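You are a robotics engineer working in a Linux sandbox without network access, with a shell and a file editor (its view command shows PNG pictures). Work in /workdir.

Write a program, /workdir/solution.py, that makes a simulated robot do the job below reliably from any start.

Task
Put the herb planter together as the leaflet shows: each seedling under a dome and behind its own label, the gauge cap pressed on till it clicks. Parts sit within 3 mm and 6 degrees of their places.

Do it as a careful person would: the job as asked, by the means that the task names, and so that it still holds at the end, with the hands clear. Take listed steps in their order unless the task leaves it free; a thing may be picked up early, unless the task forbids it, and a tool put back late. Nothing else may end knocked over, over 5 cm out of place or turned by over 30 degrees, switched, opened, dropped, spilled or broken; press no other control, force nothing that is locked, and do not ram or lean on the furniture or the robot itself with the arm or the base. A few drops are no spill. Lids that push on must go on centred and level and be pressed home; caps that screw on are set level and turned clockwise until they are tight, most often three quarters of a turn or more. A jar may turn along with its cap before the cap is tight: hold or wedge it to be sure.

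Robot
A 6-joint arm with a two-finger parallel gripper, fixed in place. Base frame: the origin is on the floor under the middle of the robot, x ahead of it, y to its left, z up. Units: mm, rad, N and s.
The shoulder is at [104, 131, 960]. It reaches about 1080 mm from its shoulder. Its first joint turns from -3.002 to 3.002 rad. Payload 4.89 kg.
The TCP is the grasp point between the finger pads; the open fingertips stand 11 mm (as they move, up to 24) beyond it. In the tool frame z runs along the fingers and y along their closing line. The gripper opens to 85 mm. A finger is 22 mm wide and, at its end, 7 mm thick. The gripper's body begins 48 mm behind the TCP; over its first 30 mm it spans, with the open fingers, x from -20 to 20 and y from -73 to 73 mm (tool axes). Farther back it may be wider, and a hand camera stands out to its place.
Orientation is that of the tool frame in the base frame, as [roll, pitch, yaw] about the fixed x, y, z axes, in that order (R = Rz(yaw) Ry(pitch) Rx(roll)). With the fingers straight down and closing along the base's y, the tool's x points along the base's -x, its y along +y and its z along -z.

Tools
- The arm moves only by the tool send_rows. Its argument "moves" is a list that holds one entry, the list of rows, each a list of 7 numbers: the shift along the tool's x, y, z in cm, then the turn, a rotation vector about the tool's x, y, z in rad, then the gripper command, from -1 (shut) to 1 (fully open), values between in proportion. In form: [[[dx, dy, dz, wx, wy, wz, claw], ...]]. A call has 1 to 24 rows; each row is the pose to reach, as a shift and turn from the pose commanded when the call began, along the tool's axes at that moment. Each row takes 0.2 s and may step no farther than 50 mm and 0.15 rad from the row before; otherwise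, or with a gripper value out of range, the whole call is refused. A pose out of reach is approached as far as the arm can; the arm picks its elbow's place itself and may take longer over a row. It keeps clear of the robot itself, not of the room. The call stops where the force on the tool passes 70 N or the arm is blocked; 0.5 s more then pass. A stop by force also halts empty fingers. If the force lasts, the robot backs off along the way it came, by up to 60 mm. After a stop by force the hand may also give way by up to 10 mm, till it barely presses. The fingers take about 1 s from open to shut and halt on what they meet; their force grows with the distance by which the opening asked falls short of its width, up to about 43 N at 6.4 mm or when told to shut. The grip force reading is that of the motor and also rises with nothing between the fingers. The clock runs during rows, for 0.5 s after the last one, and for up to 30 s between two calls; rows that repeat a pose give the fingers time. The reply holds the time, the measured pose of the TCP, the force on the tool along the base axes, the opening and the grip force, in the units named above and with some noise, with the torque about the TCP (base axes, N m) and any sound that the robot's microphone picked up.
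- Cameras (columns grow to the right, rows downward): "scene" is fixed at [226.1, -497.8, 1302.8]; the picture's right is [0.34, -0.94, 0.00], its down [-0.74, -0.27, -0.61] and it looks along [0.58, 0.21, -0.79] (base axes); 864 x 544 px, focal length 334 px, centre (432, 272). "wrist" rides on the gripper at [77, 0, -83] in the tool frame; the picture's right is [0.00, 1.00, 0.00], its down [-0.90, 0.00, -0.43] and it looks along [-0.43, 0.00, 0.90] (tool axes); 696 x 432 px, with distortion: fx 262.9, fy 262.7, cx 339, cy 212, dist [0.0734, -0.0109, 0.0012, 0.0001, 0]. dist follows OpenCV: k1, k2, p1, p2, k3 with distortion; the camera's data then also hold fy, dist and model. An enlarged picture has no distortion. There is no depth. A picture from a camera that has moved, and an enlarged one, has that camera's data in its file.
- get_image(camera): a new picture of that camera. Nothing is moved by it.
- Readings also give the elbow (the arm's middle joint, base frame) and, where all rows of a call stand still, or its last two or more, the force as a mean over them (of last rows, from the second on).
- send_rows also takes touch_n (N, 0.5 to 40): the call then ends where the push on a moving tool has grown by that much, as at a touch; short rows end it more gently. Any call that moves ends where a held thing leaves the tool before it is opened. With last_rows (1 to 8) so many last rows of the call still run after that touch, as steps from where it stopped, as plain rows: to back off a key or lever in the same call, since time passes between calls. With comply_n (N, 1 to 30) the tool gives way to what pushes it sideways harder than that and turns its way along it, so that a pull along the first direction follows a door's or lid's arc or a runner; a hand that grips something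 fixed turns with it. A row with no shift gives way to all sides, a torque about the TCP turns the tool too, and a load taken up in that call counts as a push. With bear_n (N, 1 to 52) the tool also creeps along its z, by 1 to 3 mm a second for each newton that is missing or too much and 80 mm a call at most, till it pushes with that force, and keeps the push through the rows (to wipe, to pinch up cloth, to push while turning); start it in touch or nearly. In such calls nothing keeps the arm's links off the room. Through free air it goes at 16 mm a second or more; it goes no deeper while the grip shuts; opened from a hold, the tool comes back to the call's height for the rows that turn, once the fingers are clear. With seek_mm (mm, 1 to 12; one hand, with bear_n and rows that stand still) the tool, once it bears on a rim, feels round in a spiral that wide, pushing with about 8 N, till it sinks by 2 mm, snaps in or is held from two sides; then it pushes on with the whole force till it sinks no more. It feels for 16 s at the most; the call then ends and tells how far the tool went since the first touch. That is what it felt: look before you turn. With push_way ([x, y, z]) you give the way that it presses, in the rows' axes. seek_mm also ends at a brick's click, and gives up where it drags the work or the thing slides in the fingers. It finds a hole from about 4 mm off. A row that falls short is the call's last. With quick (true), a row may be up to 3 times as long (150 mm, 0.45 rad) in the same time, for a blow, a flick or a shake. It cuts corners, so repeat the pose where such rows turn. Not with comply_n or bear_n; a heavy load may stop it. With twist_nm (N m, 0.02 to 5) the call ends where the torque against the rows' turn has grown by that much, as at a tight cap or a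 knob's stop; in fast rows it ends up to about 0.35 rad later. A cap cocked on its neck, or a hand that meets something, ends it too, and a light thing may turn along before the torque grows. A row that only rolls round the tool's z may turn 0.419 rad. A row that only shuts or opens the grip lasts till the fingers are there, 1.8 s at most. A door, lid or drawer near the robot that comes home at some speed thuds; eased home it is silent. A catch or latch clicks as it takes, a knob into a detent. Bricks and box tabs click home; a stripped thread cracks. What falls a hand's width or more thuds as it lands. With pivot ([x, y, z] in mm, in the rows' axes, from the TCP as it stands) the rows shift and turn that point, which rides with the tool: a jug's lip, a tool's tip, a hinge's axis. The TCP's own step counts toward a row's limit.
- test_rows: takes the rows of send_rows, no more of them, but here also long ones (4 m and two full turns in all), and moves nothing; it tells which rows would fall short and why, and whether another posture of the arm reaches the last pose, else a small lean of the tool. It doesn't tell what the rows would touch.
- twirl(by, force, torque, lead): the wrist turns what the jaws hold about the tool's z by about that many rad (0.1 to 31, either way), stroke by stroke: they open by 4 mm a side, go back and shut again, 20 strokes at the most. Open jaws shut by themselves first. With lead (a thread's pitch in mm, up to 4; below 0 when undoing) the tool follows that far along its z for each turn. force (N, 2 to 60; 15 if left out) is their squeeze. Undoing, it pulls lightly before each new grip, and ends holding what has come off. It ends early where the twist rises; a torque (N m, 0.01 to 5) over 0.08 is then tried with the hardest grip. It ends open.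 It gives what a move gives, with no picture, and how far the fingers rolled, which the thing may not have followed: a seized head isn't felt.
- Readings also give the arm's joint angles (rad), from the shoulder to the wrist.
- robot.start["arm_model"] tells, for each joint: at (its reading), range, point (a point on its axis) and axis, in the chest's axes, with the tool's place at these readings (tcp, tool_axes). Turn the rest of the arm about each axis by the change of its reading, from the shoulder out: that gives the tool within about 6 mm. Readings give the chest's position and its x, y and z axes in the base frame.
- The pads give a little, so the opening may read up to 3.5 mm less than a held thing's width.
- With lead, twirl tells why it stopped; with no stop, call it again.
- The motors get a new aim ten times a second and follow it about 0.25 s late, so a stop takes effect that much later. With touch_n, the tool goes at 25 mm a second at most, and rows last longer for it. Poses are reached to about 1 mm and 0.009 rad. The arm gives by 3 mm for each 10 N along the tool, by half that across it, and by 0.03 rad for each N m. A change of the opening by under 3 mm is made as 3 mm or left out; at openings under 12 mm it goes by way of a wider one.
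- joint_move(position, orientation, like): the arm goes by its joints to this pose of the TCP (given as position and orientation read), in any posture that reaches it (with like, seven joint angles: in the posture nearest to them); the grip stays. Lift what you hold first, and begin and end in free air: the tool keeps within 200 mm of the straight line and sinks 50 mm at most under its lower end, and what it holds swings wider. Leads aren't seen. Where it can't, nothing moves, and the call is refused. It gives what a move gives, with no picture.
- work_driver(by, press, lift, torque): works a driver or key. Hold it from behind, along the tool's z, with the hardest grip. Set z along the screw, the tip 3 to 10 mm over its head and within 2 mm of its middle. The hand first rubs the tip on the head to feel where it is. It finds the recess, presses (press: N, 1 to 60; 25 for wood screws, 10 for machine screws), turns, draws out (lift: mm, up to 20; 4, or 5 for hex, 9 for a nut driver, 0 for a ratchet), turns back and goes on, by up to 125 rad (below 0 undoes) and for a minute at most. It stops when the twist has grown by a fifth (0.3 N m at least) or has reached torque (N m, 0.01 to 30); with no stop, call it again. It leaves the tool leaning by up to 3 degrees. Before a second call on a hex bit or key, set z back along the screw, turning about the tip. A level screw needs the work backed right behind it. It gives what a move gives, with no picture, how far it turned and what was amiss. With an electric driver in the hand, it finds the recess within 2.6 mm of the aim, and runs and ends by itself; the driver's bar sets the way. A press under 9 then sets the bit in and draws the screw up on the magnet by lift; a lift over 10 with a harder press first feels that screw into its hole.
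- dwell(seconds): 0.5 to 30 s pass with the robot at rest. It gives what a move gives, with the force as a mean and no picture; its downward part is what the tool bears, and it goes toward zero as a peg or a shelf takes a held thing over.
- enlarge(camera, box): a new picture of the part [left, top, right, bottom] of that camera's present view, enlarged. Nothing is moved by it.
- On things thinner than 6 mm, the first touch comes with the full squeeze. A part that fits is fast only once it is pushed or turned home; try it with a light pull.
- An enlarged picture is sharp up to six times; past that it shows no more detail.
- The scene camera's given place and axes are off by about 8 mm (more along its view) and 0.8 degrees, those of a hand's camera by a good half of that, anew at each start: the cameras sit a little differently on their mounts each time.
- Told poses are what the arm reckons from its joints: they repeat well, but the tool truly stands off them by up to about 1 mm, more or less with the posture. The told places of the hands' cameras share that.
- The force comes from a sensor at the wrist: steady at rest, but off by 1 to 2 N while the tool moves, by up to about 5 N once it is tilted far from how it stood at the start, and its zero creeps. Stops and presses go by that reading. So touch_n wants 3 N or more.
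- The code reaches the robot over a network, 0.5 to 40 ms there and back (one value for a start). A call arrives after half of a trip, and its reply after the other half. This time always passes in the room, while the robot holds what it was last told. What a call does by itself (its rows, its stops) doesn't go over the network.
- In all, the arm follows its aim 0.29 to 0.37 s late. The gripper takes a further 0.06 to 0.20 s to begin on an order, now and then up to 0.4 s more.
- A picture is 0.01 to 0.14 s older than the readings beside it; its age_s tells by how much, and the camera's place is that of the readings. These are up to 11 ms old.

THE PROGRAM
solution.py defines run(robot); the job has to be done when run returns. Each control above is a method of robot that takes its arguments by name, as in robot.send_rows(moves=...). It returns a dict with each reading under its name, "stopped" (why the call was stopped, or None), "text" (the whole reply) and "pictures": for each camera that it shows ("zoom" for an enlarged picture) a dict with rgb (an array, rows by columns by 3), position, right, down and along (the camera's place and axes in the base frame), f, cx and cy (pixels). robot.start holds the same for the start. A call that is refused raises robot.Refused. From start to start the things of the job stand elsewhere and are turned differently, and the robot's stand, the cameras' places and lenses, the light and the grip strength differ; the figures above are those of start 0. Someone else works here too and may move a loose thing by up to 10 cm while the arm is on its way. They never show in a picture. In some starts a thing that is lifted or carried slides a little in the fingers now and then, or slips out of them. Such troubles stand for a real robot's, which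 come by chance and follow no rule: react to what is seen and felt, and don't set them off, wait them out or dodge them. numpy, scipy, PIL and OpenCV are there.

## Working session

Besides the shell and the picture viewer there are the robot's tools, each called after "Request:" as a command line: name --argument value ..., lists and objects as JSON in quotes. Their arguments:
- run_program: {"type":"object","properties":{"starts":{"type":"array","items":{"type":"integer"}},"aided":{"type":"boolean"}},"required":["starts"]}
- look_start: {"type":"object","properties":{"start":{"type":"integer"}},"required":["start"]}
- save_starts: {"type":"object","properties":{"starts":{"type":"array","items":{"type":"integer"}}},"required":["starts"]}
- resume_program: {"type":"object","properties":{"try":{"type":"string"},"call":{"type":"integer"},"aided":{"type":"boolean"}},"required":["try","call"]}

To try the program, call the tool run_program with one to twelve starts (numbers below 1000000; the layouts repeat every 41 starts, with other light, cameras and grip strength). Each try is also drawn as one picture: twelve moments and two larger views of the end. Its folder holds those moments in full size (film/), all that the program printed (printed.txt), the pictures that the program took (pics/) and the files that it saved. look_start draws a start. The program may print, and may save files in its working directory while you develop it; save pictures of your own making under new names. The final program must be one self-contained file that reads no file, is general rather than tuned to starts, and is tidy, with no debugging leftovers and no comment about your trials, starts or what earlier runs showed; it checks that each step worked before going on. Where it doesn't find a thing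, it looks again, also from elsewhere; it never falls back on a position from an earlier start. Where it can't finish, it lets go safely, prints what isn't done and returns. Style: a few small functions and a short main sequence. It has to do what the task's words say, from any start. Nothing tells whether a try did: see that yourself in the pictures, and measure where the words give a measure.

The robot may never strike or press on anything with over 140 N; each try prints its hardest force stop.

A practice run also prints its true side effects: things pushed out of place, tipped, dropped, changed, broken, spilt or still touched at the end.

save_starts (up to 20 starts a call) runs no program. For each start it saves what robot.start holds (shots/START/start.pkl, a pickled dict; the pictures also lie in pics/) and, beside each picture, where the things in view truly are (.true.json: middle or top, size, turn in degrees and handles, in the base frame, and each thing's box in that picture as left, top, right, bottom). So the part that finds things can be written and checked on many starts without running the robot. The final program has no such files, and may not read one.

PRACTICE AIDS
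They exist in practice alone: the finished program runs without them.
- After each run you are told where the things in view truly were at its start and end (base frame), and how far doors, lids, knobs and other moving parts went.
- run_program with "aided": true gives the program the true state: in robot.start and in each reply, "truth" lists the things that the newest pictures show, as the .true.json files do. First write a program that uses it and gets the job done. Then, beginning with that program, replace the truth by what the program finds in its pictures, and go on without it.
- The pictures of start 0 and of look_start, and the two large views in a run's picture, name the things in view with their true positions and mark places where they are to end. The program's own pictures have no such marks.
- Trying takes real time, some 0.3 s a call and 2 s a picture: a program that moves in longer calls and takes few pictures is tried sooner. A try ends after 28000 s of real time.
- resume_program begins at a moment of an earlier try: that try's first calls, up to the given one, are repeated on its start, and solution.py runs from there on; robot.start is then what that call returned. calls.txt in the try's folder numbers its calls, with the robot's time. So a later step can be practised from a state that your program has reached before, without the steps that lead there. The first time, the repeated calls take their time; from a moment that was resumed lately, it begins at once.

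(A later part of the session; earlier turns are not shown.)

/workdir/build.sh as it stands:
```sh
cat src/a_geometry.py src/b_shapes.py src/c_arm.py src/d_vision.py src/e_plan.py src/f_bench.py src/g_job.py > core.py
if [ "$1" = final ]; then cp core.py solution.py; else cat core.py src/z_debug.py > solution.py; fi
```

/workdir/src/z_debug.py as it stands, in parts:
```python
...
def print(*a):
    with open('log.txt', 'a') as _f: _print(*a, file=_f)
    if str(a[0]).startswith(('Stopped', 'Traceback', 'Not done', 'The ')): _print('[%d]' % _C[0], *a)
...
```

```bash
cd /workdir && cat src/e_plan.py src/f_bench.py
```

```text
# ---------------------------------------------------------------- planning

def fingertip(opening):
    """How far the fingertips stand beyond the TCP."""
    return 11 + 53.8 * (np.sqrt(1 - ((opening / 2 - 5.2) / 57.15) ** 2) - 0.758)


def hand(opening):
    """The gripper and its camera, in the tool frame."""
    half, tip = opening / 2, fingertip(opening)
    solids = [Box((-20, -half - 42, tip - 74), (20, half + 42, tip - 60)), Box((-20, -66, -95), (20, 66, tip - 74)),
              Cone(-200, 45, -63, 43), Box((40, -20, -130), (100, 20, -86)), Box((-65, -20, -145), (-40, 20, -100))]
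    for width, thickness, first, last in (11, 7.5, 0, 20), (12, 14, 20, 36), (14, 24, 36, 45), (14, 32, 45, 60):
        solids += [Box((-width, y, tip - last), (width, y + thickness, tip - first)) for y in (half, -half - thickness)]
    return Shape("hand", "", solids)


def gaps(tool, points, things, floor=TABLE):
    """The least distance of the arm and of points that ride with the tool from the floor and from each thing."""
    balls = posture(tool).balls
    points = np.vstack([apply(tool, points), balls[:, :3]])
    radii = np.pad(balls[:, 3], (len(points) - len(balls), 0))
    found = [(points[:, 2] - radii).min() - floor]
    for thing in things:
        near = norm(points - thing.middle, axis=1) < thing.shape.size + radii + 25
        if near.any():
            found.append((thing.distance(points[near]) - radii[near]).min())
    return np.array(found)


def awkwardness(tool, points, things):
    """How cramped a working pose is; infinite if the arm cannot take it or rise from it."""
    if not all(posture(shifted(tool, rise * Z)).reachable for rise in (0, 110)):
        return np.inf
    room = gaps(tool, points, things)
    if room.min() < 0.5:
        return np.inf
    return (np.maximum(0, 14 - room) ** 2).sum() + 3 * posture(tool).roll ** 2


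def grasps(grip, tilt):
    """The tool poses, in the part's frame, that hold it with the fingers leaning by tilt."""
    dip, side = abs(np.sin(tilt)), np.sign(tilt)
    toward_corner = np.clip(11 - (grip.length - 9) / max(dip, 1e-3), 0, 8)
    past = (11 + toward_corner) * np.cos(tilt)
    further = (dip > 0.6) * (min(max(past, 4), grip.deepest) - past)
    contact = frame(side * further * X) @ leaning(tilt) @ frame((side * toward_corner, 0, -fingertip(grip.width)))
    return [frame(grip.foot + (11 - toward_corner) * dip * Z) @ spin(turn * DEG) @ contact for turn in grip.turns]


def best_seating(shape, grip, grasp, seat, things):
    """The cost and the part's pose for putting it in its seat; a round part may be turned at will."""
    points = np.vstack([hand(grip.width + slack).hull for slack in (0, grip.slack)])
    seats = [seat @ spin(turn) for turn in np.arange(0, 360, 10 if shape.round else 360) * DEG]
    return min(((awkwardness(pose @ grasp, points, things), pose) for pose in seats), key=lambda option: option[0])


def best_grasp(part, seat, things):
    """The grip and the grasp that best suit both the part's place and its seat, or None."""
    others, least, best = [thing for thing in things if thing is not part], np.inf, None
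    for grip in part.shape.grips:
        points = np.vstack([hand(opening).hull for opening in (grip.wide, grip.width)])
        ends = [np.eye(4)] + [frame((2 * grip.foot[2] + grip.length) * Z) @ FLIP] * bool(seat[2, 2] < 0.8)
        for tilt, side, end in product(grip.tilts, (-1, 1), ends):
            if tilt**2 / 8 >= least:
                break
            options = [end @ grasp for grasp in grasps(grip, side * tilt * DEG)]
            options = [(awkwardness(part.pose @ grasp, points, others) + tilt**2 / 8, grasp) for grasp in options]
            for cost, grasp in sorted(options, key=lambda option: option[0])[:1 if part.shape.round else 2]:
                if cost < least:
                    cost += best_seating(part.shape, grip, grasp, seat, others)[0]
                if cost < least:
                    least, best = cost, (grip, grasp)
    return best


def raised(tool, level):
    """The pose lifted to that level, and drawn in toward the robot as far as its reach demands."""
    tool = shifted(tool, max(0, level - tool[2, 3]) * Z)
    inward = unit((BASE - tool[:3, 3]) * (1, 1, 0))
    return next((pose for pose in (shifted(tool, way * inward) for way in range(0, 300, 10))
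                 if posture(pose).reachable), tool)


def route(start, goal, points, things, floor):
    """The corners of the lowest way up, across and down that keeps clear of everything."""
    def room(a, b, height):
        return min(gaps(pose, points, things, height).min() if posture(pose).reachable else -1
                   for pose in glide(a, b, 15))

    least = min(room(start, start, TABLE), room(goal, goal, TABLE), 12) - 1
    for level in min(start[2, 3], goal[2, 3]) + np.arange(0, 400, 20):
        a, b = raised(start, level), raised(goal, level)
        if room(a, b, floor) > 14 and min(room(start, a, TABLE), room(b, goal, TABLE)) > max(least, -0.5):
            return [a, b, goal]
    raise Trouble("no free way was found")


def viewpoint(target, distance, side, slant, turn=0):
    """A tool pose that looks down at the target from that side, or from nearer the robot if need be."""
    tool = spin(side + np.pi) @ frame(turn=-slant * Y) @ spin(np.pi + turn) @ leaning(12 * DEG)
    sight = np.array([77, 0, -83]) + distance * np.array([-np.sin(12 * DEG), 0, np.cos(12 * DEG)])
    axis = unit(np.cross(Z, BASE - target))
    for lean in np.arange(0, 70, 4) * DEG:
        pose = frame(target, lean * axis) @ tool @ frame(-sight)
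        if posture(pose).reachable:
            return pose
    raise Trouble("a place cannot be looked at")


# ---------------------------------------------------------------- the robot at its table

class Bench:
    """The robot, what it knows to be on the table, and what it holds."""

    def __init__(self, robot):
        self.robot, self.arm = robot, Arm(robot)
        self.camera = robot.start["pictures"]["wrist"]
        self.lens = inv(self.arm.pose) @ camera_pose(self.camera)
        self.mount, self.calibrated = np.eye(4), False
        self.planter, self.fixtures, self.loose = {}, {}, []
        self.held = self.grip = self.grasp = self.origin = None
        self.upset = False
        self.angles = cycle(np.array([(0, 20), (25, 10), (-25, 28)]) * DEG)

    @property
    def things(self):
        return [*self.planter.values(), *self.fixtures.values(), *self.loose]

    def look(self, points, margin):
        """An enlarged picture of the hand camera that shows the points."""
        camera = self.camera
        local = apply(inv(self.arm.pose @ self.lens), points)
        depth = np.maximum(local[:, 2:], 30)
        squared = ((local[:, :2] / depth) ** 2).sum(axis=1, keepdims=True).clip(0, 2)
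        bent = 1 + camera["dist"][0] * squared + camera["dist"][1] * squared**2
        pixels = local[:, :2] / depth * bent * camera["f"] + (camera["cx"], camera["cy"])
        pad, size = margin * camera["f"] / depth.mean(), np.array(camera["rgb"].shape[1::-1])
        box = [*np.clip(pixels.min(axis=0) - pad, 0, size - 40), *np.clip(pixels.max(axis=0) + pad, 40, size)]
        picture = self.robot.enlarge(camera="wrist", box=[float(side) for side in box])["pictures"]["zoom"]
        blockers = [Thing(hand(self.arm.width), self.arm.pose)]
        if self.held:
            self.held.pose = self.arm.pose @ inv(self.grasp)
            blockers.append(self.held)
        return View(picture, self.mount, blockers)

    def look_at(self, thing, margin=10):
        return self.look(apply(thing.pose, thing.shape.skin), margin)

    def look_from(self, target, reach, distance, side, slant, turn=0):
        """A picture of a place from that side, taken from farther off if things are in the way."""
        for backing in range(0, 300, 20):
            tool = viewpoint(target, distance + backing, side, slant, turn)
            if gaps(tool, hand(85).hull, self.things, TABLE + 40).min() > 20:
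                break
        self.travel(tool)
        field = rectangle(-reach, reach, -1.5 * reach, 1.5 * reach, 0)[:, 0]
        return self.look(target + apply(spin(side + turn), field), 0)

    def look_around(self, target, reach):
        """Four close views of a place, from different sides."""
        side = heading(-self.planter["trough"].pose[:3, 1])
        return [self.look_from(target, reach, 280, side + aside * DEG, slant * DEG, -aside * DEG)
                for aside, slant in ((0, 0), (-55, 30), (0, 42), (55, 30))]

    def travel(self, goal):
        """Takes the hand, and what it holds, to the goal without touching anything."""
        points = hand(max(self.arm.width, self.arm.opening)).hull
        if self.held:
            points = np.vstack([points, apply(inv(self.grasp), self.held.shape.hull)])
        for corner in route(self.arm.aim, goal, points, self.things, TABLE + (30 if self.held else 110)):
            if abs(corner - self.arm.aim).max() > 0.5 or norm(turn_of(inv(corner) @ self.arm.aim)) > 0.01:
                self.move(corner)

    def reaches(self, goal, step=40, **options):
        """Moves straight toward the goal and tells whether it got there; Trouble if the held part is lost."""
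        for _ in range(3):
            arrived = self.arm.move(goal, step, **options)
            if self.held and not self.grip.holds(self.arm.reading):
                name, self.held = self.held.shape.name, None
                raise Trouble(f"the {name} slipped out of the fingers")
            if "left the tool" not in str(self.arm.reading["stopped"]):
                break
        return arrived

    def move(self, goal, step=40, **options):
        if not self.reaches(goal, step, **options):
            raise Trouble(f"the arm did not get through ({self.arm.reading['stopped']})")

    def rise(self, height):
        self.move(raised(self.arm.aim, self.arm.aim[2, 3] + height), step=12)

    def track(self, thing, view, shift=2.5):
        """Refits a thing that should be about where it was; Trouble if it is not there."""
        if refit(thing, [view], self.things, on_level(thing, shift), caution=0.04) < 0.25:
            raise Trouble(f"the {thing.shape.name} is not where it was")


def find_anywhere(bench, shape):
    """Looks round the robot until a large thing shows."""
    for bearing in np.array([-30, 0, -60, 30, 60, -90, 90]) * DEG:
        target = BASE * (1, 1, 0) + TABLE * Z + 630 * spin(bearing)[:3, 0]
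        found = detect(shape, bench.look_from(target, 300, 520, bearing + np.pi, 0), [], shape.rests)
        if found and found[0].match > 0.5:
            return found[0]
    raise Trouble(f"the {shape.name} was not found")


def calibrate(bench):
    """Finds how the camera sits on the hand by looking at the deck from several sides."""
    deck, views, sightings = find_anywhere(bench, DECK), [], []
    side = heading(BASE - deck.middle)
    for distance, slant, turn in (330, 0, 0), (300, 12, 80), (240, 30, 0), (300, 12, -80), (250, -12, 0):
        view = bench.look_from(deck.middle, 150, distance, side, slant * DEG, turn * DEG)
        seen = Thing(DECK, deck.pose)
        search(seen, [Sight(seen, view, [])], on_level(seen, 10, 0.02))
        refine([seen], [view], [], np.diag([5, 5, 5, 0.01, 0.01, 0.02]))
        views.append(view)
        sightings.append(seen)
    mount, deck = fit_mount(views, sightings)
    if min(Sight(deck, view, []).match(deck.pose) for view in views) < 0.5:
        raise Trouble("the camera could not be calibrated")
    bench.mount, bench.calibrated = mount, True


def showing(thing, views, others):
    return [view for view in views if Sight(thing, view, others).shown > 0.6]


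def find_all(shape, views, others, rests):
    """The things of that shape, in one of the resting poses, on which the views agree; best first."""
    found = distinct([thing for view in views for thing in detect(shape, view, others, rests) if thing.match > 0.25])
    for thing in found:
        seen = showing(thing, views, others)
        if seen:
            refit(thing, seen, others, on_level(thing, 3, 0.05))
        thing.match *= min(1, 0.4 + 0.3 * len(seen))
    return [thing for thing in distinct(found) if thing.match > 0.25]


def find_strays(bench, shape, views):
    """What might be things of that shape, wherever and however they have fallen."""
    grid = apply(bench.planter["trough"].pose, np.mgrid[-620:580:6, -330:430:6, 2:130:6].reshape(3, -1).T)
    found = []
    for spot in stray_colour(shape, views, bench.things, grid):
        nearest = sorted((view for view in views if view.holds(view.pixels(spot), 20)),
                         key=lambda view: norm(view.pose[:3, 3] - spot))
        if nearest:
            found.append(fit_anyhow(shape, spot, nearest[:4], bench.things))
    return found


def examine(bench, part, seat=None):
    """Looks closely at a part that may have fallen or been knocked, and tells whether it is there."""
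    views = bench.look_around(part.middle, part.shape.size + 30)
    others = [thing for thing in bench.things if thing is not part]
    found = fit_anyhow(part.shape, apply(part.pose, part.shape.paint).mean(axis=0), views, others, [part.pose])
    if seat is not None:
        seated = Thing(part.shape, seat)
        if refit(seated, views, others, on_level(seated, 1), caution=0.04) > max(0.2, found.match - 0.06):
            found = seated
    part.pose, part.match = found.pose, found.match
    if part.shape in LABELS:
        read_label(part, views)
    return part.match > 0.22


def find_leaflet(trough, views):
    """The leaflet that stands behind the trough and faces it, as a list of one or none."""
    def behind(leaflet):
        pose = inv(trough.pose) @ leaflet.pose
        return abs(pose[0, 3]) < 350 and 60 < pose[1, 3] < 400 and pose[0, 0] > 0.8

    guessed = [Thing(LEAFLET, pose) for view in views for pose in guesses(LEAFLET, view, LEAFLET.rests[0])]
    leaflets = list(filter(behind, guessed))[:24]
    for leaflet in leaflets:
        seen = [view for view in views if Sight(leaflet, view, []).shown > 0.3] or views
        search(leaflet, [Sight(leaflet, view, []) for view in seen], on_level(leaflet, 25, 0.1), rounds=7)
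        refine([leaflet], seen, [], on_level(leaflet, 10, 0.05), reaches=(6, 3, 1.5))
    return distinct(leaflets)[:1]


def find_stands(bench):
    """The tray and the board, where all three of their seedlings or labels still stand in them."""
    for stand, shapes in (TRAY, SEEDLINGS), (BOARD, LABELS):
        places = np.array([thing.pose[:2, 3] for thing in bench.loose if thing.shape in shapes and thing.in_holder])
        if len(places) == 3:
            along = np.linalg.svd(places - places.mean(axis=0))[2][0]
            pose = frame((*places.mean(axis=0), TABLE), heading(along) * Z)
            yield Thing(stand, facing(pose, bench.planter["trough"].pose[:3, 1]))


def still_there(thing, views, others):
    enough, seen = max(0.25, 0.6 * thing.match), showing(thing, views, others)
    return seen and refit(thing, seen, others, on_level(thing, 2), caution=0.04) > enough


def look_over(bench):
    """Views that cover the whole table, from another angle each time. The planter is followed if it has moved."""
    if not bench.planter:
        trough = bench.planter["trough"] = find_anywhere(bench, TROUGH)
        trough.pose = facing(trough.pose, trough.middle - BASE)
    trough = bench.planter["trough"]
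    aside, slant = next(bench.angles)
    spots = [(x, y, 30) for row, y in enumerate((-150, 30, 210)) for x in (380, 120, -140, -400)[::(-1) ** row]]
    views = [bench.look_from(spot, 180, 410, heading(-trough.pose[:3, 1]) + aside, slant, -aside)
             for spot in apply(trough.pose, np.array(spots))]
    top = bench.planter.get("deck", trough)
    if top is trough or not still_there(replace(top), views, [thing for thing in bench.things if thing is not top]):
        for found in find_all(top.shape, views, [], [frame(top.pose[2, 3] * Z)])[:1]:
            moved = facing(found.pose, top.pose[:3, 1]) @ inv(top.pose)
            for thing in bench.planter.values():
                thing.pose = moved @ thing.pose
    return views


def survey(bench, wanted):
    """Finds the planter, the leaflet and the parts that are still wanted, looking again while any is missing."""
    def apart(thing):
        return all(other.distance(thing.middle) > 5 and norm(other.middle - thing.middle) > 20 for other in bench.loose)

    for _ in range(3):
        views = look_over(bench)
        trough = bench.planter["trough"]
        if LEAFLET not in bench.fixtures:
            bench.fixtures.update((LEAFLET, leaflet) for leaflet in find_leaflet(trough, views))
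        bench.loose = [thing for thing in bench.loose if still_there(thing, views, bench.things)]
        missing = Counter(wanted) - Counter(thing.shape for thing in bench.loose)
        found = [thing for shape in missing for thing in find_all(shape, views, bench.things, shape.rests)]
        found += [thing for shape in missing if bench.upset for thing in find_strays(bench, shape, views)]
        for thing in sorted(found, key=lambda t: -t.match + max(0, norm(t.middle - trough.middle) - 550) / 500):
            if thing.shape in LABELS:
                thing.pose = facing(thing.pose, trough.pose[:3, 1])
            if missing[thing.shape] and thing.match > 0.08 and apart(thing):
                if not bench.upset or (examine(bench, thing) and apart(thing)):
                    bench.loose.append(thing)
                    missing[thing.shape] -= 1
        bench.fixtures.update((stand.shape, stand) for stand in find_stands(bench))
        if LEAFLET in bench.fixtures and not any(missing.values()):
            return
        bench.upset |= any(missing.values())
```

```bash
cd /workdir && cat src/g_job.py src/z_debug.py; cat off3.py ed.py sheet.py
```

```text
# ---------------------------------------------------------------- the job

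@dataclass
class Step:
    """A part, the earlier part that takes it, and its seat in that part's frame.

    The part hovers `hover` over its seat, meets the opening at `entry`, has `play` sideways there,
    and is let go `drop` over its seat. A close fit has a `hook`: the point of the part that goes
    first, the shift that makes that point clear the rim, and the tilt that keeps the rest up.
    """
    name: str
    shape: Shape
    host: str
    seat: tuple
    hover: float
    entry: float
    play: float
    drop: float = 0
    hook: tuple = None
    turn: float = 0


SIDES = "left", "middle", "right"
STEPS = [Step("deck", DECK, "trough", (0, 0, 58), 25, 11, 2, hook=((143, 53, 0), (-2.5, -2.5, 0), (-4.5, 3, 0))),
         *(Step(f"{side} pot", POT, "deck", (x, HOLE_Y, -41), 66, 46, 4, drop=2) for side, x in zip(SIDES, POT_XS)),
         *(Step(herb.name, herb, f"{side} pot", (0, 0, 4), 60, 46, 3, drop=11) for side, herb in zip(SIDES, SEEDLINGS)),
         Step("gauge tube", TUBE, "deck", (GAUGE_X, HOLE_Y, -52), 66, 57, 0.9),
         Step("gauge float", FLOAT, "gauge tube", (0, 0, 5), 92, 83, 2),
         Step("gauge cap", CAP, "gauge tube", (0, 0, 81), 38, 7, 1.2, hook=((10.3, 0, 0), (2.2, 0, 0), (0, 10, 0))),
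         *(Step(f"{side} dome", DOME, f"{side} pot", (0, 0, 50), 62, 8, 1.5) for side in SIDES),
         *(Step(tag.name, tag, "deck", (x, SLOT_Y, 6), 24, 14, 1.2) for x, tag in zip(POT_XS, LABELS))]


def seat_of(bench, step):
    return bench.planter[step.host].pose @ frame(step.seat, step.turn * Z)


def is_seated(part, seat):
    off = inv(seat) @ part.pose
    turn = np.arccos(min(1, off[2, 2])) if part.shape.round else norm(turn_of(off))
    return norm(apply(off, part.shape.middle) - part.shape.middle) < 3.5 and turn < 6 * DEG


def plan(bench, part, step):
    return best_grasp(part, shifted(seat_of(bench, step), step.drop * Z), bench.things)


def pick(bench, part, choice):
    """Takes the part up with the chosen grip and grasp."""
    if not choice:
        raise Trouble(f"no grasp reaches the {part.shape.name}")
    arm, (grip, grasp) = bench.arm, choice
    arm.opening = grip.wide
    tips = apply(part.pose @ grasp, fingertip(grip.width) * Z)[2]
    above = apply(part.pose, part.shape.hull)[:, 2].max() + 18 - tips
    bench.travel(raised(part.pose @ grasp, (part.pose @ grasp)[2, 3] + max(above, TABLE + 135 - tips)))
    bench.track(part, bench.look_at(part, 40), shift=4)
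    bench.move(shifted(part.pose @ grasp, above * Z), step=20)
    bench.track(part, bench.look_at(part))
    bench.move(shifted(part.pose @ grasp, (above - 4) * Z))
    bench.reaches(shifted(part.pose @ grasp, -grip.sink * Z), step=4, touch_n=4)
    if norm((arm.pose - part.pose @ grasp)[:3, 3]) > 4:
        raise Trouble(f"the fingers were blocked on their way to the {part.shape.name}")
    for opening in grip.closing:
        arm.grip(opening)
    bench.loose.remove(part)
    if not grip.holds(arm.reading):
        arm.grip(grip.wide)
        raise Trouble(f"the fingers missed the {part.shape.name}")
    bench.held, bench.grip, bench.grasp, bench.origin = part, grip, grasp, part.pose
    bench.rise(48)


def measure_hold(bench, view):
    """Finds how the held part truly sits between the fingers; of a soft part, only that it is there."""
    part, tool = bench.held, bench.arm.pose
    if bench.grip.soft:
        if sum(Sight(part, view, []).rate(part.pose[None]))[0] < 0.25:
            raise Trouble(f"the {part.shape.name} is not seen in the fingers")
        return
    lever = part.middle - apply(tool, (fingertip(bench.arm.width) - 6) * Z)
    shifts = [tool[:3, 0], 0.3 * tool[:3, 1], 2 * Z]
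    turns = [0.008 * tool[:3, 0], 0.03 * tool[:3, 1], 0.008 * tool[:3, 2]]
    spread = np.array([[*shift, 0, 0, 0] for shift in shifts] + [[*np.cross(turn, lever), *turn] for turn in turns])
    refit(part, [view], [], spread, rounds=5, caution=0.04)
    bench.grasp = inv(part.pose) @ tool


def line_up(bench, step):
    """Brings the held part over its seat, measures both afresh, and returns the part's pose in the seat."""
    part, host = bench.held, bench.planter[step.host]
    goal = shifted(seat_of(bench, step), step.drop * Z)
    cost, seating = best_seating(part.shape, bench.grip, bench.grasp, goal, bench.things)
    if cost == np.inf:
        raise Trouble(f"the {part.shape.name} cannot be seated as it is held")
    turn = inv(goal) @ seating
    if part.shape is DECK:  # held level, it would hide the trough
        bench.travel(seat_of(bench, step) @ frame((0, 75, 150), 30 * DEG * X) @ bench.grasp)
        bench.track(host, bench.look_at(host), shift=1.5)
    bench.travel(shifted(seat_of(bench, step), step.hover * Z) @ turn @ bench.grasp)
    opening = apply(seat_of(bench, step), ring(step.entry, 25)[:, 0])
    view = bench.look(np.vstack([apply(bench.arm.pose @ inv(bench.grasp), part.shape.skin), opening]), 8)
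    measure_hold(bench, view)
    if part.shape is not DECK:
        bench.track(host, view if host.shape.round else bench.look_at(host), shift=1.5)
    return seat_of(bench, step) @ turn


def lower(bench, seat, height):
    """Lowers the held part to that height over the seat, or until it touches; returns the height reached."""
    bench.reaches(shifted(seat, height * Z) @ bench.grasp, step=2, touch_n=4)
    return (bench.arm.pose @ inv(bench.grasp))[2, 3] - seat[2, 3]


def tip_in(bench, step, rim):
    """Tilts the held part, dips its low edge past the rim, draws it against the rim and rights it."""
    edge, aside, tilt = np.array(step.hook)
    towards = spin(heading(bench.grasp[:3, 0]))
    marks = np.array([(0, 0, 0), (1, 0.3, 1), (1, -0.3, 1), (-0.9, -0.57, 1), (-0.7, -0.65, 0)])
    way = [mark for a, b in zip(marks, marks[1:]) for mark in np.linspace(a, b, 6)[1:]]
    moves = [frame(edge + shift * aside + up * step.entry * Z, turn * tilt * DEG) @ frame(-edge) for shift, up, turn in way]
    bench.arm.send([rim @ towards @ move @ inv(towards) @ bench.grasp for move in moves], touch_n=12)


def insert(bench, step):
    """Puts the held part into its seat, trying around the opening wherever it lands on the rim."""
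    for spread in 1, 1.4, 2:
        seat = line_up(bench, step)
        bench.move(shifted(seat, (step.hover - 2) * Z) @ bench.grasp)
        for k in range(7):
            aim = shifted(seat, bool(k) * spread * step.play * spin(k + spread)[:3, 0])
            if k:
                bench.move(shifted(aim, (step.entry + 4) * Z) @ bench.grasp, step=5)
            height = lower(bench, aim, step.drop or -2.5)
            if step.hook and abs(height - step.entry) < 4:
                tip_in(bench, step, shifted(aim, height * Z))
                height = lower(bench, aim, -2.5)
            if height < step.drop + 3.5:
                return seat
            bench.move(shifted(aim, max(step.entry + 4, height + 2) * Z) @ bench.grasp, step=5)
    raise Trouble(f"the {step.name} does not go in")


def let_go(bench, pose):
    """Opens the fingers, leaving the held part at that pose, and lifts them clear of it."""
    part, grip = bench.held, bench.grip
    bench.arm.grip(grip.width + grip.slack)
    part.pose, bench.held = pose, None
    bench.loose.append(part)
    bench.rise(grip.length + 50)


def set_down(bench, pose):
    """Takes the held part over the pose and lowers it till it is there or touches."""
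    bench.travel(shifted(pose, 48 * Z) @ bench.grasp)
    bench.move(shifted(pose, 46 * Z) @ bench.grasp)
    lower(bench, pose, -1)
    let_go(bench, bench.arm.pose @ inv(bench.grasp))


def lay_aside(bench, part):
    """Lays an awkwardly fallen part on a free spot of the table, its top toward the robot."""
    spots = apply(bench.planter["trough"].pose, np.mgrid[-360:361:20, -200:101:20, 10:11].reshape(3, -1).T)
    room = np.min([thing.distance(spots) for thing in bench.things if thing is not part], axis=0)
    spot = spots[np.argmax(np.minimum(room, 130) - 0.3 * abs(norm((spots - BASE)[:, :2], axis=1) - 680))]
    for rest in (pose for pose in (*part.shape.rests, *part.shape.falls) if abs(pose[2, 2]) < 0.5):
        pose = spin(heading(BASE - spot)) @ rest
        pose = shifted(pose, (spot - apply(pose, part.shape.middle)) * (1, 1, 0))
        if choice := best_grasp(part, pose, bench.things):
            pick(bench, part, choice)
            return set_down(bench, best_seating(part.shape, *choice, pose, bench.things)[1])


def turn_about(bench, part, step):
    """Brings a part that no grasp can take straight to its seat into a better pose, if there is one."""
    backward = replace(step, turn=np.pi)
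    if part.shape in LABELS and (choice := plan(bench, part, backward)):
        pick(bench, part, choice)
        let_go(bench, insert(bench, backward))
    else:
        lay_aside(bench, part)
    examine(bench, part)


def place(bench, step):
    """Takes the step's part to its seat and makes sure that it stays there."""
    seat = seat_of(bench, step)
    parts = [thing for thing in bench.loose if thing.shape is step.shape]
    part = min(parts, key=lambda thing: norm(thing.middle - seat[:3, 3]), default=None)
    if not part or (bench.upset and not examine(bench, part, seat)):
        raise Trouble(f"the {step.name} was not found")
    if not is_seated(part, seat):
        choice = plan(bench, part, step)
        for _ in range(2):
            if not choice:
                turn_about(bench, part, step)
                choice = plan(bench, part, step)
        pick(bench, part, choice)
        let_go(bench, insert(bench, step))
        bench.track(part, bench.look_at(part), shift=1.5)
    bench.loose.remove(part)
    bench.planter[step.name] = part


def press_cap(bench):
    """Presses the cap down with the shut fingers until it clicks."""
    arm, cap = bench.arm, bench.planter["gauge cap"]
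    others = [thing for thing in bench.things if thing.shape not in (CAP, FLOAT)]
    poses = [cap.pose @ frame(54 * Z) @ spin(turn * DEG) @ leaning(tilt * DEG) @ frame(-fingertip(0) * Z)
             for tilt in (0, -10, -20) for turn in range(0, 360, 15)]
    tool = min(poses, key=lambda pose: awkwardness(pose, hand(0).hull, others) + 1e4 * (1 + pose[2, 2]))
    arm.grip(0)
    for force in 50, 60:
        bench.travel(shifted(tool, 20 * Z))
        arm.move(shifted(tool, -8 * Z), step=2, touch_n=4)
        while not arm.clicked and arm.reading["ft_force"][2] < force and arm.aim[2, 3] > tool[2, 3] - 40:
            if not arm.send([shifted(arm.aim, -1.5 * Z)] * 2):
                break
        bench.rise(90)
        if arm.clicked:
            return


def inspect(bench):
    """Checks from several sides that the domes and labels, which sit loosely, are all still in their seats."""
    views = bench.look_around(bench.planter["deck"].middle + 25 * Z, 100)
    for step in STEPS:
        part = bench.planter[step.name]
        if step.shape in (DECK, POT):
            refit(part, views, bench.things, on_level(part, 1.5), caution=0.04)
        elif step.shape in (DOME, *LABELS):
            for scale in 1, 0.5:
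                refit(part, views, bench.things, scale * np.diag([2, 2, 2, 0.08, 0.08, 0.08]), rounds=5, caution=0.02)
            if step.shape in LABELS:
                read_label(part, views)
            if part.match < 0.2 or not is_seated(part, seat_of(bench, step)):
                bench.loose.append(bench.planter.pop(step.name))
    if bench.loose:
        raise Trouble(f"the {bench.loose[0].shape.name} is out of its seat")


def withdraw(bench):
    """Sets down whatever is held, if possible where it came from, and lifts the hand clear."""
    with suppress(Trouble):
        if bench.held:
            bench.rise(30)
            set_down(bench, bench.origin)
    with suppress(Trouble):
        if bench.held:
            lower(bench, bench.arm.aim @ inv(bench.grasp), TABLE - 5 - bench.arm.aim[2, 3])
            let_go(bench, bench.arm.pose @ inv(bench.grasp))
    with suppress(Trouble):
        bench.rise(max(0, TABLE + 230 - bench.arm.aim[2, 3]))


def steps_left(bench):
    return [step for step in STEPS if step.name not in bench.planter]


def assemble(bench):
    """Does whatever steps of the leaflet are not done yet."""
    for step in STEPS:
        if step.name not in bench.planter:
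            if step.shape is CAP:
                bench.arm.clicked = False
            place(bench, step)
        if step.shape is CAP and not bench.arm.clicked:
            press_cap(bench)
    inspect(bench)


def run(robot):
    bench, setbacks = Bench(robot), Counter()
    while setbacks[len(bench.planter)] < 6:
        try:
            if not bench.calibrated:
                calibrate(bench)
            survey(bench, [step.shape for step in steps_left(bench)])
            assemble(bench)
            break
        except Trouble as trouble:
            print(f"Stopped short, as {trouble}.")
            withdraw(bench)
            setbacks[len(bench.planter)] += 1
            bench.upset = True
    undone = [step.name for step in steps_left(bench)] + ["the cap's click"] * (not bench.arm.clicked)
    print(f"Not done: {', '.join(undone)}." if undone else "The planter is put together.")


# ---- practice only
import time, pickle, traceback
np.set_printoptions(precision=1, suppress=True, linewidth=200)
_print = print
def print(*a):
    with open('log.txt', 'a') as _f: _print(*a, file=_f)
    if str(a[0]).startswith(('Stopped', 'Traceback', 'Not done', 'The ')): _print('[%d]' % _C[0], *a)
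_N = [0]; _T = []
def _true(t):
    c = [o for o in _T if 'centre' in o and t.shape.name.split()[-1] == o['name'].split()[-1]]
    if not c: return ''
    o = min(c, key=lambda o: norm(np.array(o['centre']) - t.middle))
    return 'ERR %s %.1f tilt %s' % ((t.middle - o['centre'])[:2], t.pose[2, 3] - o['foot_top_z'][0], o['tilt'])
def _draw(view, things, others, name):
    im = np.clip(view.image, 0, 255).astype(np.uint8).copy()
    for t in things:
        for u, v in view.pixels(apply(t.pose, Sight(t, view, others).edges[:, 0])):
            if abs(u) < 5000 and abs(v) < 5000: cv2.circle(im, (int(round(u)), int(round(v))), 1, (255, 0, 255), -1)
    _N[0] += 1; cv2.imwrite('d%03d_%s.jpg' % (_N[0], name.replace(' ', '_')), im[..., ::-1])
def _wrap(owner, name, after):
    old = getattr(owner, name) if not isinstance(owner, dict) else owner[name]
    def new(*a, **k):
        pre = after(None, None, *a, **k); t0 = time.time()
        try: r = old(*a, **k)
        except Trouble as e:
            after('err', (pre, e, time.time() - t0), *a, **k); raise
        after('ok', (pre, r, time.time() - t0), *a, **k); return r
    if isinstance(owner, dict): owner[name] = new
    else: setattr(owner, name, new)
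def _track(st, x, bench, thing, view, **k):
    if st is None: return thing.pose
    print('   track', thing.shape.name, thing.pose[:3, 3], '%.2f' % (heading(thing.pose[:3, 0]) / DEG) * (not thing.shape.round), 'moved', (thing.pose - x[0])[:3, 3], 'm%.2f' % thing.match, '#%d' % (_N[0] + 1), '' if st == 'ok' else 'FAIL', _true(thing))
    _draw(view, [thing], bench.things, thing.shape.name)
_wrap(Bench, 'track', _track)
def _hold(st, x, bench, view):
    if st is None: return bench.held.pose
    d = bench.held.pose @ inv(x[0]); R = bench.arm.pose[:3, :3]
    print('   hold foot(tool)', np.round(np.ravel(Sight(bench.held, view, []).rate(bench.held.pose[None])) * 100) if bench.grip.soft else '', (bench.held.pose - x[0])[:3, 3] @ R, 'turn', turn_of(d) @ R / DEG, 'm%.2f' % bench.held.match, 'w', bench.arm.width, '#%d' % (_N[0] + 1), '' if st == 'ok' else 'FAIL', _true(bench.held))
    _draw(view, [bench.held], [], 'held')
_wrap(globals(), 'measure_hold', _hold)
def _survey(st, x, bench, *a):
    if st is None: return
    print('survey %.0fs' % x[2], 'mount', bench.mount[:3, 3], turn_of(bench.mount) * 1000)
    for t in bench.loose + [bench.planter['trough']]: print('  >', t.shape.name, t.middle, round(heading(t.pose[:3, 0]) / DEG, 1), 'lying' * bool(t.pose[2, 2] < .8), '%.2f' % t.match)
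_wrap(globals(), 'survey', _survey)
def _place(st, x, bench, step):
    if st is None:
        print('PLACE', step.name, 'call', _C[0], 't', bench.arm.reading['time_s']); _save(bench); _H[0] = step.name; _B[0] = bench
_wrap(globals(), 'place', _place)
def _pick(st, x, bench, part, choice):
    if st == 'ok': print('   tilt %.0f roll %.2f w %.1f f %.1f' % (np.arctan2(bench.grasp[2, 0], -bench.grasp[2, 2]) / DEG, posture(bench.arm.pose).roll, bench.arm.width, bench.arm.reading['finger_force']))
_wrap(globals(), 'pick', _pick)
def _press(st, x, bench):
    if st: print('PRESS', st, bench.arm.clicked, 'call', _C[0])
_wrap(globals(), 'press_cap', _press)
def _inspect(st, x, bench):
    if st is None: _save(bench); print('INSPECT call', _C[0]); return
    for s in STEPS[10:]:
        p = bench.planter.get(s.name)
        if p is not None:
            off = inv(seat_of(bench, s)) @ p.pose; print('   ', s.name, apply(off, p.shape.middle) - p.shape.middle, turn_of(off) / DEG, '%.2f' % p.match)
    for p in bench.loose: print('    OUT', p.shape.name, p.pose[:3, 3], turn_of(p.pose) / DEG, '%.2f' % p.match)
_wrap(globals(), 'inspect', _inspect)
def _insert(st, x, bench, step):
    if st is None: print('  INSERT call', _C[0]); return
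    if st == 'ok': print('   in at', (bench.arm.pose @ inv(bench.grasp) - x[1])[:3, 3], 'seat', x[1][:3, 3], bench.arm.reading['ft_force'])
    else: print('   TROUBLE', x[1])
_wrap(globals(), 'insert', _insert)
_V = []
def _around(st, x, bench, *a):
    if st == 'ok': _V[:] = x[1]
_wrap(Bench, 'look_around', _around)
def _examine(st, x, bench, part, seat=None):
    if st is None: return part.middle, part.match
    print('   examine', part.shape.name, x[0][0], 'm%.2f ->' % x[0][1], part.middle, 'tilt %.0f' % (np.arccos(np.clip(part.pose[2, 2], -1, 1)) / DEG), 'm%.2f' % part.match, '#%d' % (_N[0] + 1), '%.0fs' % x[2], _true(part))
    if st != 'ok': return
    ims = []
    for v in _V:
        im = np.clip(v.image, 0, 255).astype(np.uint8).copy()
        for u, w in v.pixels(apply(part.pose, Sight(part, v, bench.things).edges[:, 0])):
            if abs(u) < 5000 and abs(w) < 5000: cv2.circle(im, (int(round(u)), int(round(w))), 1, (255, 0, 255), -1)
        ims.append(cv2.resize(im, (696, 432)))
    _N[0] += 1; cv2.imwrite('d%03d_exam_%s.jpg' % (_N[0], part.shape.name.replace(' ', '_')), np.vstack([np.hstack(ims[:2]), np.hstack(ims[2:])])[..., ::-1])
_wrap(globals(), 'examine', _examine)
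def _strays(st, x, bench, shape, views):
    if st is None: _save(bench)
    if st == 'ok': print('   strays', shape.name, 'call', _C[0], '%.0fs' % x[2], ' '.join('%s/%.2f' % (t.middle.round(), t.match) for t in x[1]))
_wrap(globals(), 'find_strays', _strays)
def _about(st, x, bench, part, step):
    if st is None: print('  TURN ABOUT', part.shape.name)
_wrap(globals(), 'turn_about', _about)
_DROPS = {}; _D = dict(way=0, on=None); _B = [None]
def _inject(k):
    """Opens the hand in mid-carry, as a slip would."""
    b = _B[0]
    if b is None or not b.held: _D['way'] = 0; return False
    if not _DROPS.get(_H[0]): return False
    rows = k['moves'][0]; last = np.zeros(3)
    for i, row in enumerate(rows):
        _D['way'] += 10 * norm(np.array(row[:3]) - last); last = np.array(row[:3])
        if _D['way'] > _DROPS[_H[0]][0]:
            for r in rows[i:]: r[6] = min(1, r[6] + 0.35)
            print('      DROP injected', _H[0], _DROPS[_H[0]].pop(0)); return True
_C = [0]; _H = ['']; _SEEN = set()
class _Robot:
    def __init__(s, r): s.r = r; s.start = r.start; s.Refused = r.Refused
    def __getattr__(s, n):
        def f(**k):
            if n == 'send_rows': _inject(k)
            _C[0] += 1; r = getattr(s.r, n)(**k)
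            if r['stopped']: print('      [%d] stop:' % _C[0], str(r['stopped']).replace('the force on the tool changed by as much', 'touch').replace('stopped in ', '')[:40], np.array(r['position']), r['ft_force'], r['gripper_width'])
            if r.get('truth'):
                _T[:] = r['truth']
                for o in _T:
                    if o.get('tilt', 0) > 8 and n == 'enlarge' and o['name'] != _H[0] and 'leaflet' not in o['name']:
                        key = (o['name'], tuple(np.round(np.array(o['centre']) / 8)))
                        if key not in _SEEN: _SEEN.add(key); print('      TILTED', o['name'], o['centre'], o['tilt'], o['yaw'], o['foot_top_z'])
            for l in r['text'].split('\n'):
                if 'sound' in l or 'heard' in l: print('      [%d]' % _C[0], l)
            return r
        return f
_SH = {v.name: v for v in [TROUGH, DECK, LEAFLET, TRAY, BOARD, POT, TUBE, FLOAT, CAP, DOME] + SEEDLINGS + LABELS}
def _save(bench):
    L = lambda ts: [(t.shape.name, t.pose.tolist(), float(t.match)) for t in ts]
    open('state_%d.txt' % _C[0], 'w').write(repr(dict(call=_C[0], mount=bench.mount.tolist(), lens=bench.lens.tolist(), clicked=bench.arm.clicked, planter=dict(zip(bench.planter, L(bench.planter.values()))), fixtures=L(bench.fixtures.values()), upset=bench.upset, loose=L(bench.loose), aim=bench.arm.aim.tolist(), opening=float(bench.arm.opening),
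        camera={k: np.array(bench.camera[k]).tolist() for k in ('dist', 'f', 'cx', 'cy')})))
def _load(robot, S):
    b = Bench.__new__(Bench); b.robot, b.arm = robot, Arm(robot); b.camera = dict(S['camera'], rgb=np.zeros((432, 696, 3))); b.lens, b.mount = np.array(S['lens']), np.array(S['mount'])
    L = lambda ts: [Thing(_SH[n], np.array(p), m) for n, p, m in ts]
    P = S['planter'] if isinstance(S['planter'], dict) else dict(zip(['trough'] + [s.name for s in STEPS], S['planter'])); b.calibrated = True; b.arm.clicked = S.get('clicked', False); b.angles = cycle(np.array([(25, 10), (-25, 28), (0, 20)]) * DEG)
    b.planter, b.fixtures, b.loose = dict(zip(P, L(P.values()))), {t.shape: t for t in L(S['fixtures'])}, L(S['loose']); b.fixtures.update((t.shape, t) for t in find_stands(b)); b.upset = S.get('upset', False); b.held = b.grasp = None; b.arm.aim, b.arm.opening = np.array(S['aim']), S['opening']; _C[0] = S['call']
    return b
_STATE = None
_run = run
def run(robot):
    global Bench, survey
    try:
        if _STATE is not None:
            b = _load(_Robot(robot), _STATE); Bench = lambda r: b; real = survey
            def survey(*a): globals()['survey'] = real
        _run(_Robot(robot))
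    except Exception: print(traceback.format_exc()[:10] + traceback.format_exc()[-500:])
from core import *
import json,glob,re,time
def pic(f):
    p=json.load(open(f[:-4]+'.json'));p['rgb']=cv2.imread(f)[...,::-1];return p
SH={v.name: v for v in [TROUGH, DECK, LEAFLET, TRAY, BOARD, POT, TUBE, FLOAT, CAP, DOME] + SEEDLINGS + LABELS}
def state(run,call):
    S=eval(open(f'runs/{run}/state_{call}.txt').read());L=lambda ts:[Thing(SH[n],np.array(p),m) for n,p,m in ts]
    S['planter']=dict(zip(S['planter'],L(S['planter'].values())));S['fixtures']=L(S['fixtures']);S['loose']=L(S['loose']);return S
def views(run,S,a,b,w=85):
    fs=[f for f in sorted(glob.glob(f'runs/{run}/pics/*zoom.png')) if a<=int(f.split('/')[-1].split('_')[0])<=b]
    return [View(pic(f),np.array(S['mount']),[Thing(hand(w),camera_pose(pic(f))@inv(np.array(S['lens'])))]) for f in fs]
def ortho(V,pose,half=(150,100),k=2.5):
    v=min(V,key=lambda v:norm(v.pixels(pose[:3,3])-np.array(v.image.shape[1::-1])*(0.5,0.35)))
    xs,ys=np.meshgrid(np.arange(-half[0],half[0],1/k),-np.arange(-half[1],half[1],1/k))
    im=cv2.remap(v.image,v.pixels(apply(pose,np.dstack([xs,ys,0*xs]))).astype(np.float32),None,cv2.INTER_CUBIC).clip(0,255).astype(np.uint8)
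    for x in range(-150,151,25): cv2.line(im,(int((x+half[0])*k),0),(int((x+half[0])*k),8+8*(x%50==0)),(255,0,255))
    for y in range(-100,101,25): cv2.line(im,(0,int((half[1]-y)*k)),(8+8*(y%50==0),int((half[1]-y)*k)),(255,0,255))
    return im
class F:
    def __init__(s,n): s.n='/workdir/src/'+n+'.py'; s.s=open(s.n).read()
    def rep(s,o,n):
        assert s.s.count(o)==1,(s.s.count(o),o); s.s=s.s.replace(o,n); s.save(); return s
    def between(s,a,b,n):
        i=s.s.index(a); j=s.s.index(b,i) if b else len(s.s); s.s=s.s[:i]+n+s.s[j:]; s.save(); return s
    def save(s): open(s.n,'w').write(s.s)
import sys,cv2,numpy as np
def sheet(files,out,cols=2,scale=1.0,label=True):
    ims=[]
    for f in files:
        im=cv2.imread(f)
        if scale!=1: im=cv2.resize(im,None,fx=scale,fy=scale,interpolation=cv2.INTER_AREA if scale<1 else cv2.INTER_CUBIC)
        if label: cv2.putText(im,f.split('/')[-1],(5,15),0,0.5,(0,255,255),1)
        ims.append(im)
    h=max(i.shape[0] for i in ims);w=max(i.shape[1] for i in ims)
    rows=(len(ims)+cols-1)//cols
    M=np.zeros((rows*h,cols*w,3),np.uint8)
    for k,i in enumerate(ims):
        M[k//cols*h:k//cols*h+i.shape[0],k%cols*w:k%cols*w+i.shape[1]]=i
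    cv2.imwrite(out,M)
if __name__=='__main__':
    sheet(sys.argv[4:],sys.argv[1],int(sys.argv[2]),float(sys.argv[3]))
```

```bash
cd /workdir && sh build.sh && python -c "import solution; print('ok')" && nproc && ls runs | tail -12
```

```text
ok
2
039_start0
040_start0
041_start0
042_start0
042_start1
042_start3
042_start5
042_start7
042_start8
043_start7
044_start7
045_start7
```

Request:
run_program --starts '[0,2,4,6]' --aided true

```text
start 0: the program ran to its end; ended at 596 s after 371 calls; force stops 0; side effects: none; picture: runs/046_start0/film.png
truly, at the start (base frame, mm): planter deck middle [453.0, -204.0, 750.0], turned -134.0 degrees; planter pot middle [706.0, 83.0, 769.0], turned 31.0 degrees; basil seedling middle [802.0, -15.0, 791.0], turned -134.0 degrees; basil label middle [322.0, -583.0, 774.0], turned -147.0 degrees; seedling dome middle [401.0, -404.0, 777.0], turned -148.0 degrees; planter pot middle [605.0, -47.0, 769.0], turned -144.0 degrees; purple basil seedling middle [752.0, -67.0, 791.0], turned -134.0 degrees; purple basil label middle [448.0, -501.0, 774.0], turned -147.0 degrees; seedling dome middle [329.0, -460.0, 777.0], turned -133.0 degrees; planter pot middle [718.0, -345.0, 769.0], turned 99.0 degrees; chive seedling middle [852.0, 37.0, 794.0], turned -134.0 degrees; chive label middle [385.0, -542.0, 774.0], turned -147.0 degrees; seedling dome middle [240.0, -441.0, 777.0], turned -131.0 degrees; gauge tube middle [449.0, -567.0, 794.0], turned -147.0 degrees; gauge float middle [382.0, -611.0, 803.0], turned -147.0 degrees; gauge cap middle [344.0, -347.0, 767.0], turned -137.0 degrees
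truly, at the end (base frame, mm): planter deck middle [598.0, -286.0, 808.0], turned -135.0 degrees; planter pot middle [580.0, -323.0, 786.0], turned -44.0 degrees; basil seedling middle [680.0, -220.0, 807.0], turned -152.0 degrees; basil label middle [645.0, -185.0, 828.0], turned -135.0 degrees; seedling dome middle [680.0, -221.0, 844.0], turned -122.0 degrees; planter pot middle [630.0, -273.0, 786.0], turned 149.0 degrees; purple basil seedling middle [630.0, -272.0, 807.0], turned -145.0 degrees; purple basil label middle [593.0, -238.0, 828.0], turned -135.0 degrees; seedling dome middle [629.0, -272.0, 844.0], turned -97.0 degrees; planter pot middle [680.0, -221.0, 786.0], turned 134.0 degrees; chive seedling middle [581.0, -323.0, 810.0], turned -168.0 degrees; chive label middle [543.0, -288.0, 828.0], turned -135.0 degrees; seedling dome middle [580.0, -324.0, 844.0], turned -96.0 degrees; gauge tube middle [531.0, -372.0, 790.0], turned -120.0 degrees; gauge float middle [531.0, -372.0, 804.0], turned -131.0 degrees; gauge cap middle [531.0, -372.0, 853.0], turned -171.0 degrees
[371] The planter is put together.

start 2: the program ran to its end; ended at 594 s after 368 calls; force stops 0; side effects: none; picture: runs/046_start2/film.png
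truly, at the start (base frame, mm): planter deck middle [650.0, -251.0, 750.0], turned -134.0 degrees; planter pot middle [789.0, -86.0, 769.0], turned 168.0 degrees; basil seedling middle [986.0, -186.0, 791.0], turned -143.0 degrees; basil label middle [539.0, -682.0, 774.0], turned -152.0 degrees; seedling dome middle [573.0, -489.0, 777.0], turned -136.0 degrees; planter pot middle [896.0, -30.0, 769.0], turned 40.0 degrees; purple basil seedling middle [929.0, -230.0, 791.0], turned -143.0 degrees; purple basil label middle [671.0, -611.0, 774.0], turned -152.0 degrees; seedling dome middle [473.0, -516.0, 777.0], turned -143.0 degrees; planter pot middle [1017.0, 46.0, 769.0], turned 119.0 degrees; chive seedling middle [1044.0, -143.0, 794.0], turned -143.0 degrees; chive label middle [605.0, -647.0, 774.0], turned -152.0 degrees; seedling dome middle [423.0, -600.0, 777.0], turned 15.0 degrees; gauge tube middle [667.0, -677.0, 794.0], turned -152.0 degrees; gauge float middle [596.0, -715.0, 803.0], turned -152.0 degrees; gauge cap middle [454.0, -418.0, 752.0], turned 120.0 degrees
truly, at the end (base frame, mm): planter deck middle [738.0, -357.0, 808.0], turned -135.0 degrees; planter pot middle [821.0, -293.0, 786.0], turned -169.0 degrees; basil seedling middle [821.0, -293.0, 807.0], turned -168.0 degrees; basil label middle [785.0, -258.0, 828.0], turned -135.0 degrees; seedling dome middle [821.0, -294.0, 844.0], turned -121.0 degrees; planter pot middle [769.0, -345.0, 786.0], turned 49.0 degrees; purple basil seedling middle [769.0, -345.0, 807.0], turned -158.0 degrees; purple basil label middle [734.0, -309.0, 828.0], turned -135.0 degrees; seedling dome middle [770.0, -345.0, 844.0], turned -118.0 degrees; planter pot middle [719.0, -394.0, 786.0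], turned 53.0 degrees; chive seedling middle [719.0, -393.0, 810.0], turned -167.0 degrees; chive label middle [683.0, -360.0, 828.0], turned -135.0 degrees; seedling dome middle [718.0, -394.0, 844.0], turned 40.0 degrees; gauge tube middle [671.0, -443.0, 790.0], turned -137.0 degrees; gauge float middle [671.0, -444.0, 804.0], turned -137.0 degrees; gauge cap middle [671.0, -443.0, 853.0], turned 84.0 degrees
[368] The planter is put together.

start 4: the program ran to its end; ended at 623 s after 355 calls; force stops 0; side effects: none; picture: runs/046_start4/film.png
truly, at the start (base frame, mm): planter deck middle [529.0, -287.0, 750.0], turned -139.0 degrees; planter pot middle [1036.0, -342.0, 769.0], turned -106.0 degrees; basil seedling middle [901.0, -206.0, 791.0], turned -136.0 degrees; basil label middle [393.0, -712.0, 774.0], turned -129.0 degrees; seedling dome middle [428.0, -504.0, 777.0], turned -110.0 degrees; planter pot middle [653.0, -117.0, 769.0], turned -12.0 degrees; purple basil seedling middle [850.0, -257.0, 791.0], turned -136.0 degrees; purple basil label middle [487.0, -595.0, 774.0], turned -129.0 degrees; seedling dome middle [360.0, -563.0, 777.0], turned -137.0 degrees; planter pot middle [729.0, -181.0, 769.0], turned -136.0 degrees; chive seedling middle [953.0, -156.0, 794.0], turned -136.0 degrees; chive label middle [440.0, -653.0, 774.0], turned -129.0 degrees; seedling dome middle [261.0, -579.0, 777.0], turned -130.0 degrees; gauge tube middle [509.0, -657.0, 794.0], turned -129.0 degrees; gauge float middle [459.0, -720.0, 803.0], turned -129.0 degrees; gauge cap middle [315.0, -424.0, 767.0], turned -127.0 degrees
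truly, at the end (base frame, mm): planter deck middle [633.0, -392.0, 808.0], turned -135.0 degrees; planter pot middle [1127.0, -330.0, 769.0], turned -91.0 degrees; basil label middle [393.0, -712.0, 774.0], turned -129.0 degrees; seedling dome middle [428.0, -504.0, 777.0], turned -110.0 degrees; planter pot middle [665.0, -378.0, 786.0], turned -77.0 degrees; purple basil label middle [487.0, -595.0, 774.0], turned -129.0 degrees; seedling dome middle [360.0, -563.0, 777.0], turned -137.0 degrees; planter pot middle [716.0, -329.0, 786.0], turned -98.0 degrees; chive label middle [440.0, -653.0, 774.0], turned -129.0 degrees; seedling dome middle [261.0, -579.0, 777.0], turned -130.0 degrees; gauge tube middle [509.0, -657.0, 794.0], turned -129.0 degrees; gauge float middle [459.0, -720.0, 803.0], turned -129.0 degrees; gauge cap middle [315.0, -424.0, 767.0], turned -127.0 degrees; seedling holder middle [901.0, -206.0, 754.0], turned -136.0 degrees; leaflet middle [826.0, -622.0, 873.0], turned -126.0 degrees; planter trough middle [632.0, -392.0, 775.0], turned -135.0 degrees
[98] Stopped short, as the pot is not where it was.
[156] Stopped short, as no grasp reaches the pot.
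[205] Stopped short, as no grasp reaches the pot.
[255] Stopped short, as no grasp reaches the pot.
[305] Stopped short, as no grasp reaches the pot.
[354] Stopped short, as no grasp reaches the pot.
[355] Not done: right pot, basil seedling, purple basil seedling, chive seedling, gauge tube, gauge float, gauge cap, left dome, middle dome, right dome, basil label, purple basil label, chive label, the cap's click.

start 6: the program ran to its end; ended at 612 s after 372 calls; force stops 0; side effects: none; picture: runs/046_start6/film.png
truly, at the start (base frame, mm): planter deck middle [500.0, -240.0, 750.0], turned -130.0 degrees; planter pot middle [813.0, -38.0, 769.0], turned -160.0 degrees; basil seedling middle [852.0, -176.0, 791.0], turned -135.0 degrees; basil label middle [338.0, -686.0, 774.0], turned -135.0 degrees; seedling dome middle [454.0, -487.0, 777.0], turned -130.0 degrees; planter pot middle [679.0, -41.0, 769.0], turned 158.0 degrees; purple basil seedling middle [800.0, -226.0, 791.0], turned -135.0 degrees; purple basil label middle [445.0, -580.0, 774.0], turned -135.0 degrees; seedling dome middle [358.0, -552.0, 777.0], turned -159.0 degrees; planter pot middle [718.0, -134.0, 769.0], turned 155.0 degrees; chive seedling middle [903.0, -125.0, 794.0], turned -135.0 degrees; chive label middle [392.0, -633.0, 774.0], turned -135.0 degrees; seedling dome middle [198.0, -506.0, 777.0], turned -137.0 degrees; gauge tube middle [460.0, -645.0, 794.0], turned -135.0 degrees; gauge float middle [403.0, -701.0, 803.0], turned -135.0 degrees; gauge cap middle [389.0, -439.0, 752.0], turned 171.0 degrees
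truly, at the end (base frame, mm): planter deck middle [598.0, -356.0, 808.0], turned -135.0 degrees; planter pot middle [579.0, -394.0, 786.0], turned 125.0 degrees; basil seedling middle [681.0, -293.0, 807.0], turned -156.0 degrees; basil label middle [646.0, -256.0, 828.0], turned -135.0 degrees; seedling dome middle [681.0, -293.0, 844.0], turned -105.0 degrees; planter pot middle [630.0, -342.0, 786.0], turned 92.0 degrees; purple basil seedling middle [630.0, -343.0, 807.0], turned -155.0 degrees; purple basil label middle [594.0, -306.0, 828.0], turned -135.0 degrees; seedling dome middle [630.0, -342.0, 844.0], turned -133.0 degrees; planter pot middle [681.0, -293.0, 786.0], turned 180.0 degrees; chive seedling middle [579.0, -394.0, 810.0], turned -162.0 degrees; chive label middle [544.0, -358.0, 828.0], turned -135.0 degrees; seedling dome middle [579.0, -393.0, 844.0], turned -91.0 degrees; gauge tube middle [530.0, -442.0, 790.0], turned -111.0 degrees; gauge float middle [530.0, -443.0, 804.0], turned -120.0 degrees; gauge cap middle [530.0, -442.0, 853.0], turned 114.0 degrees
[372] The planter is put together.
```

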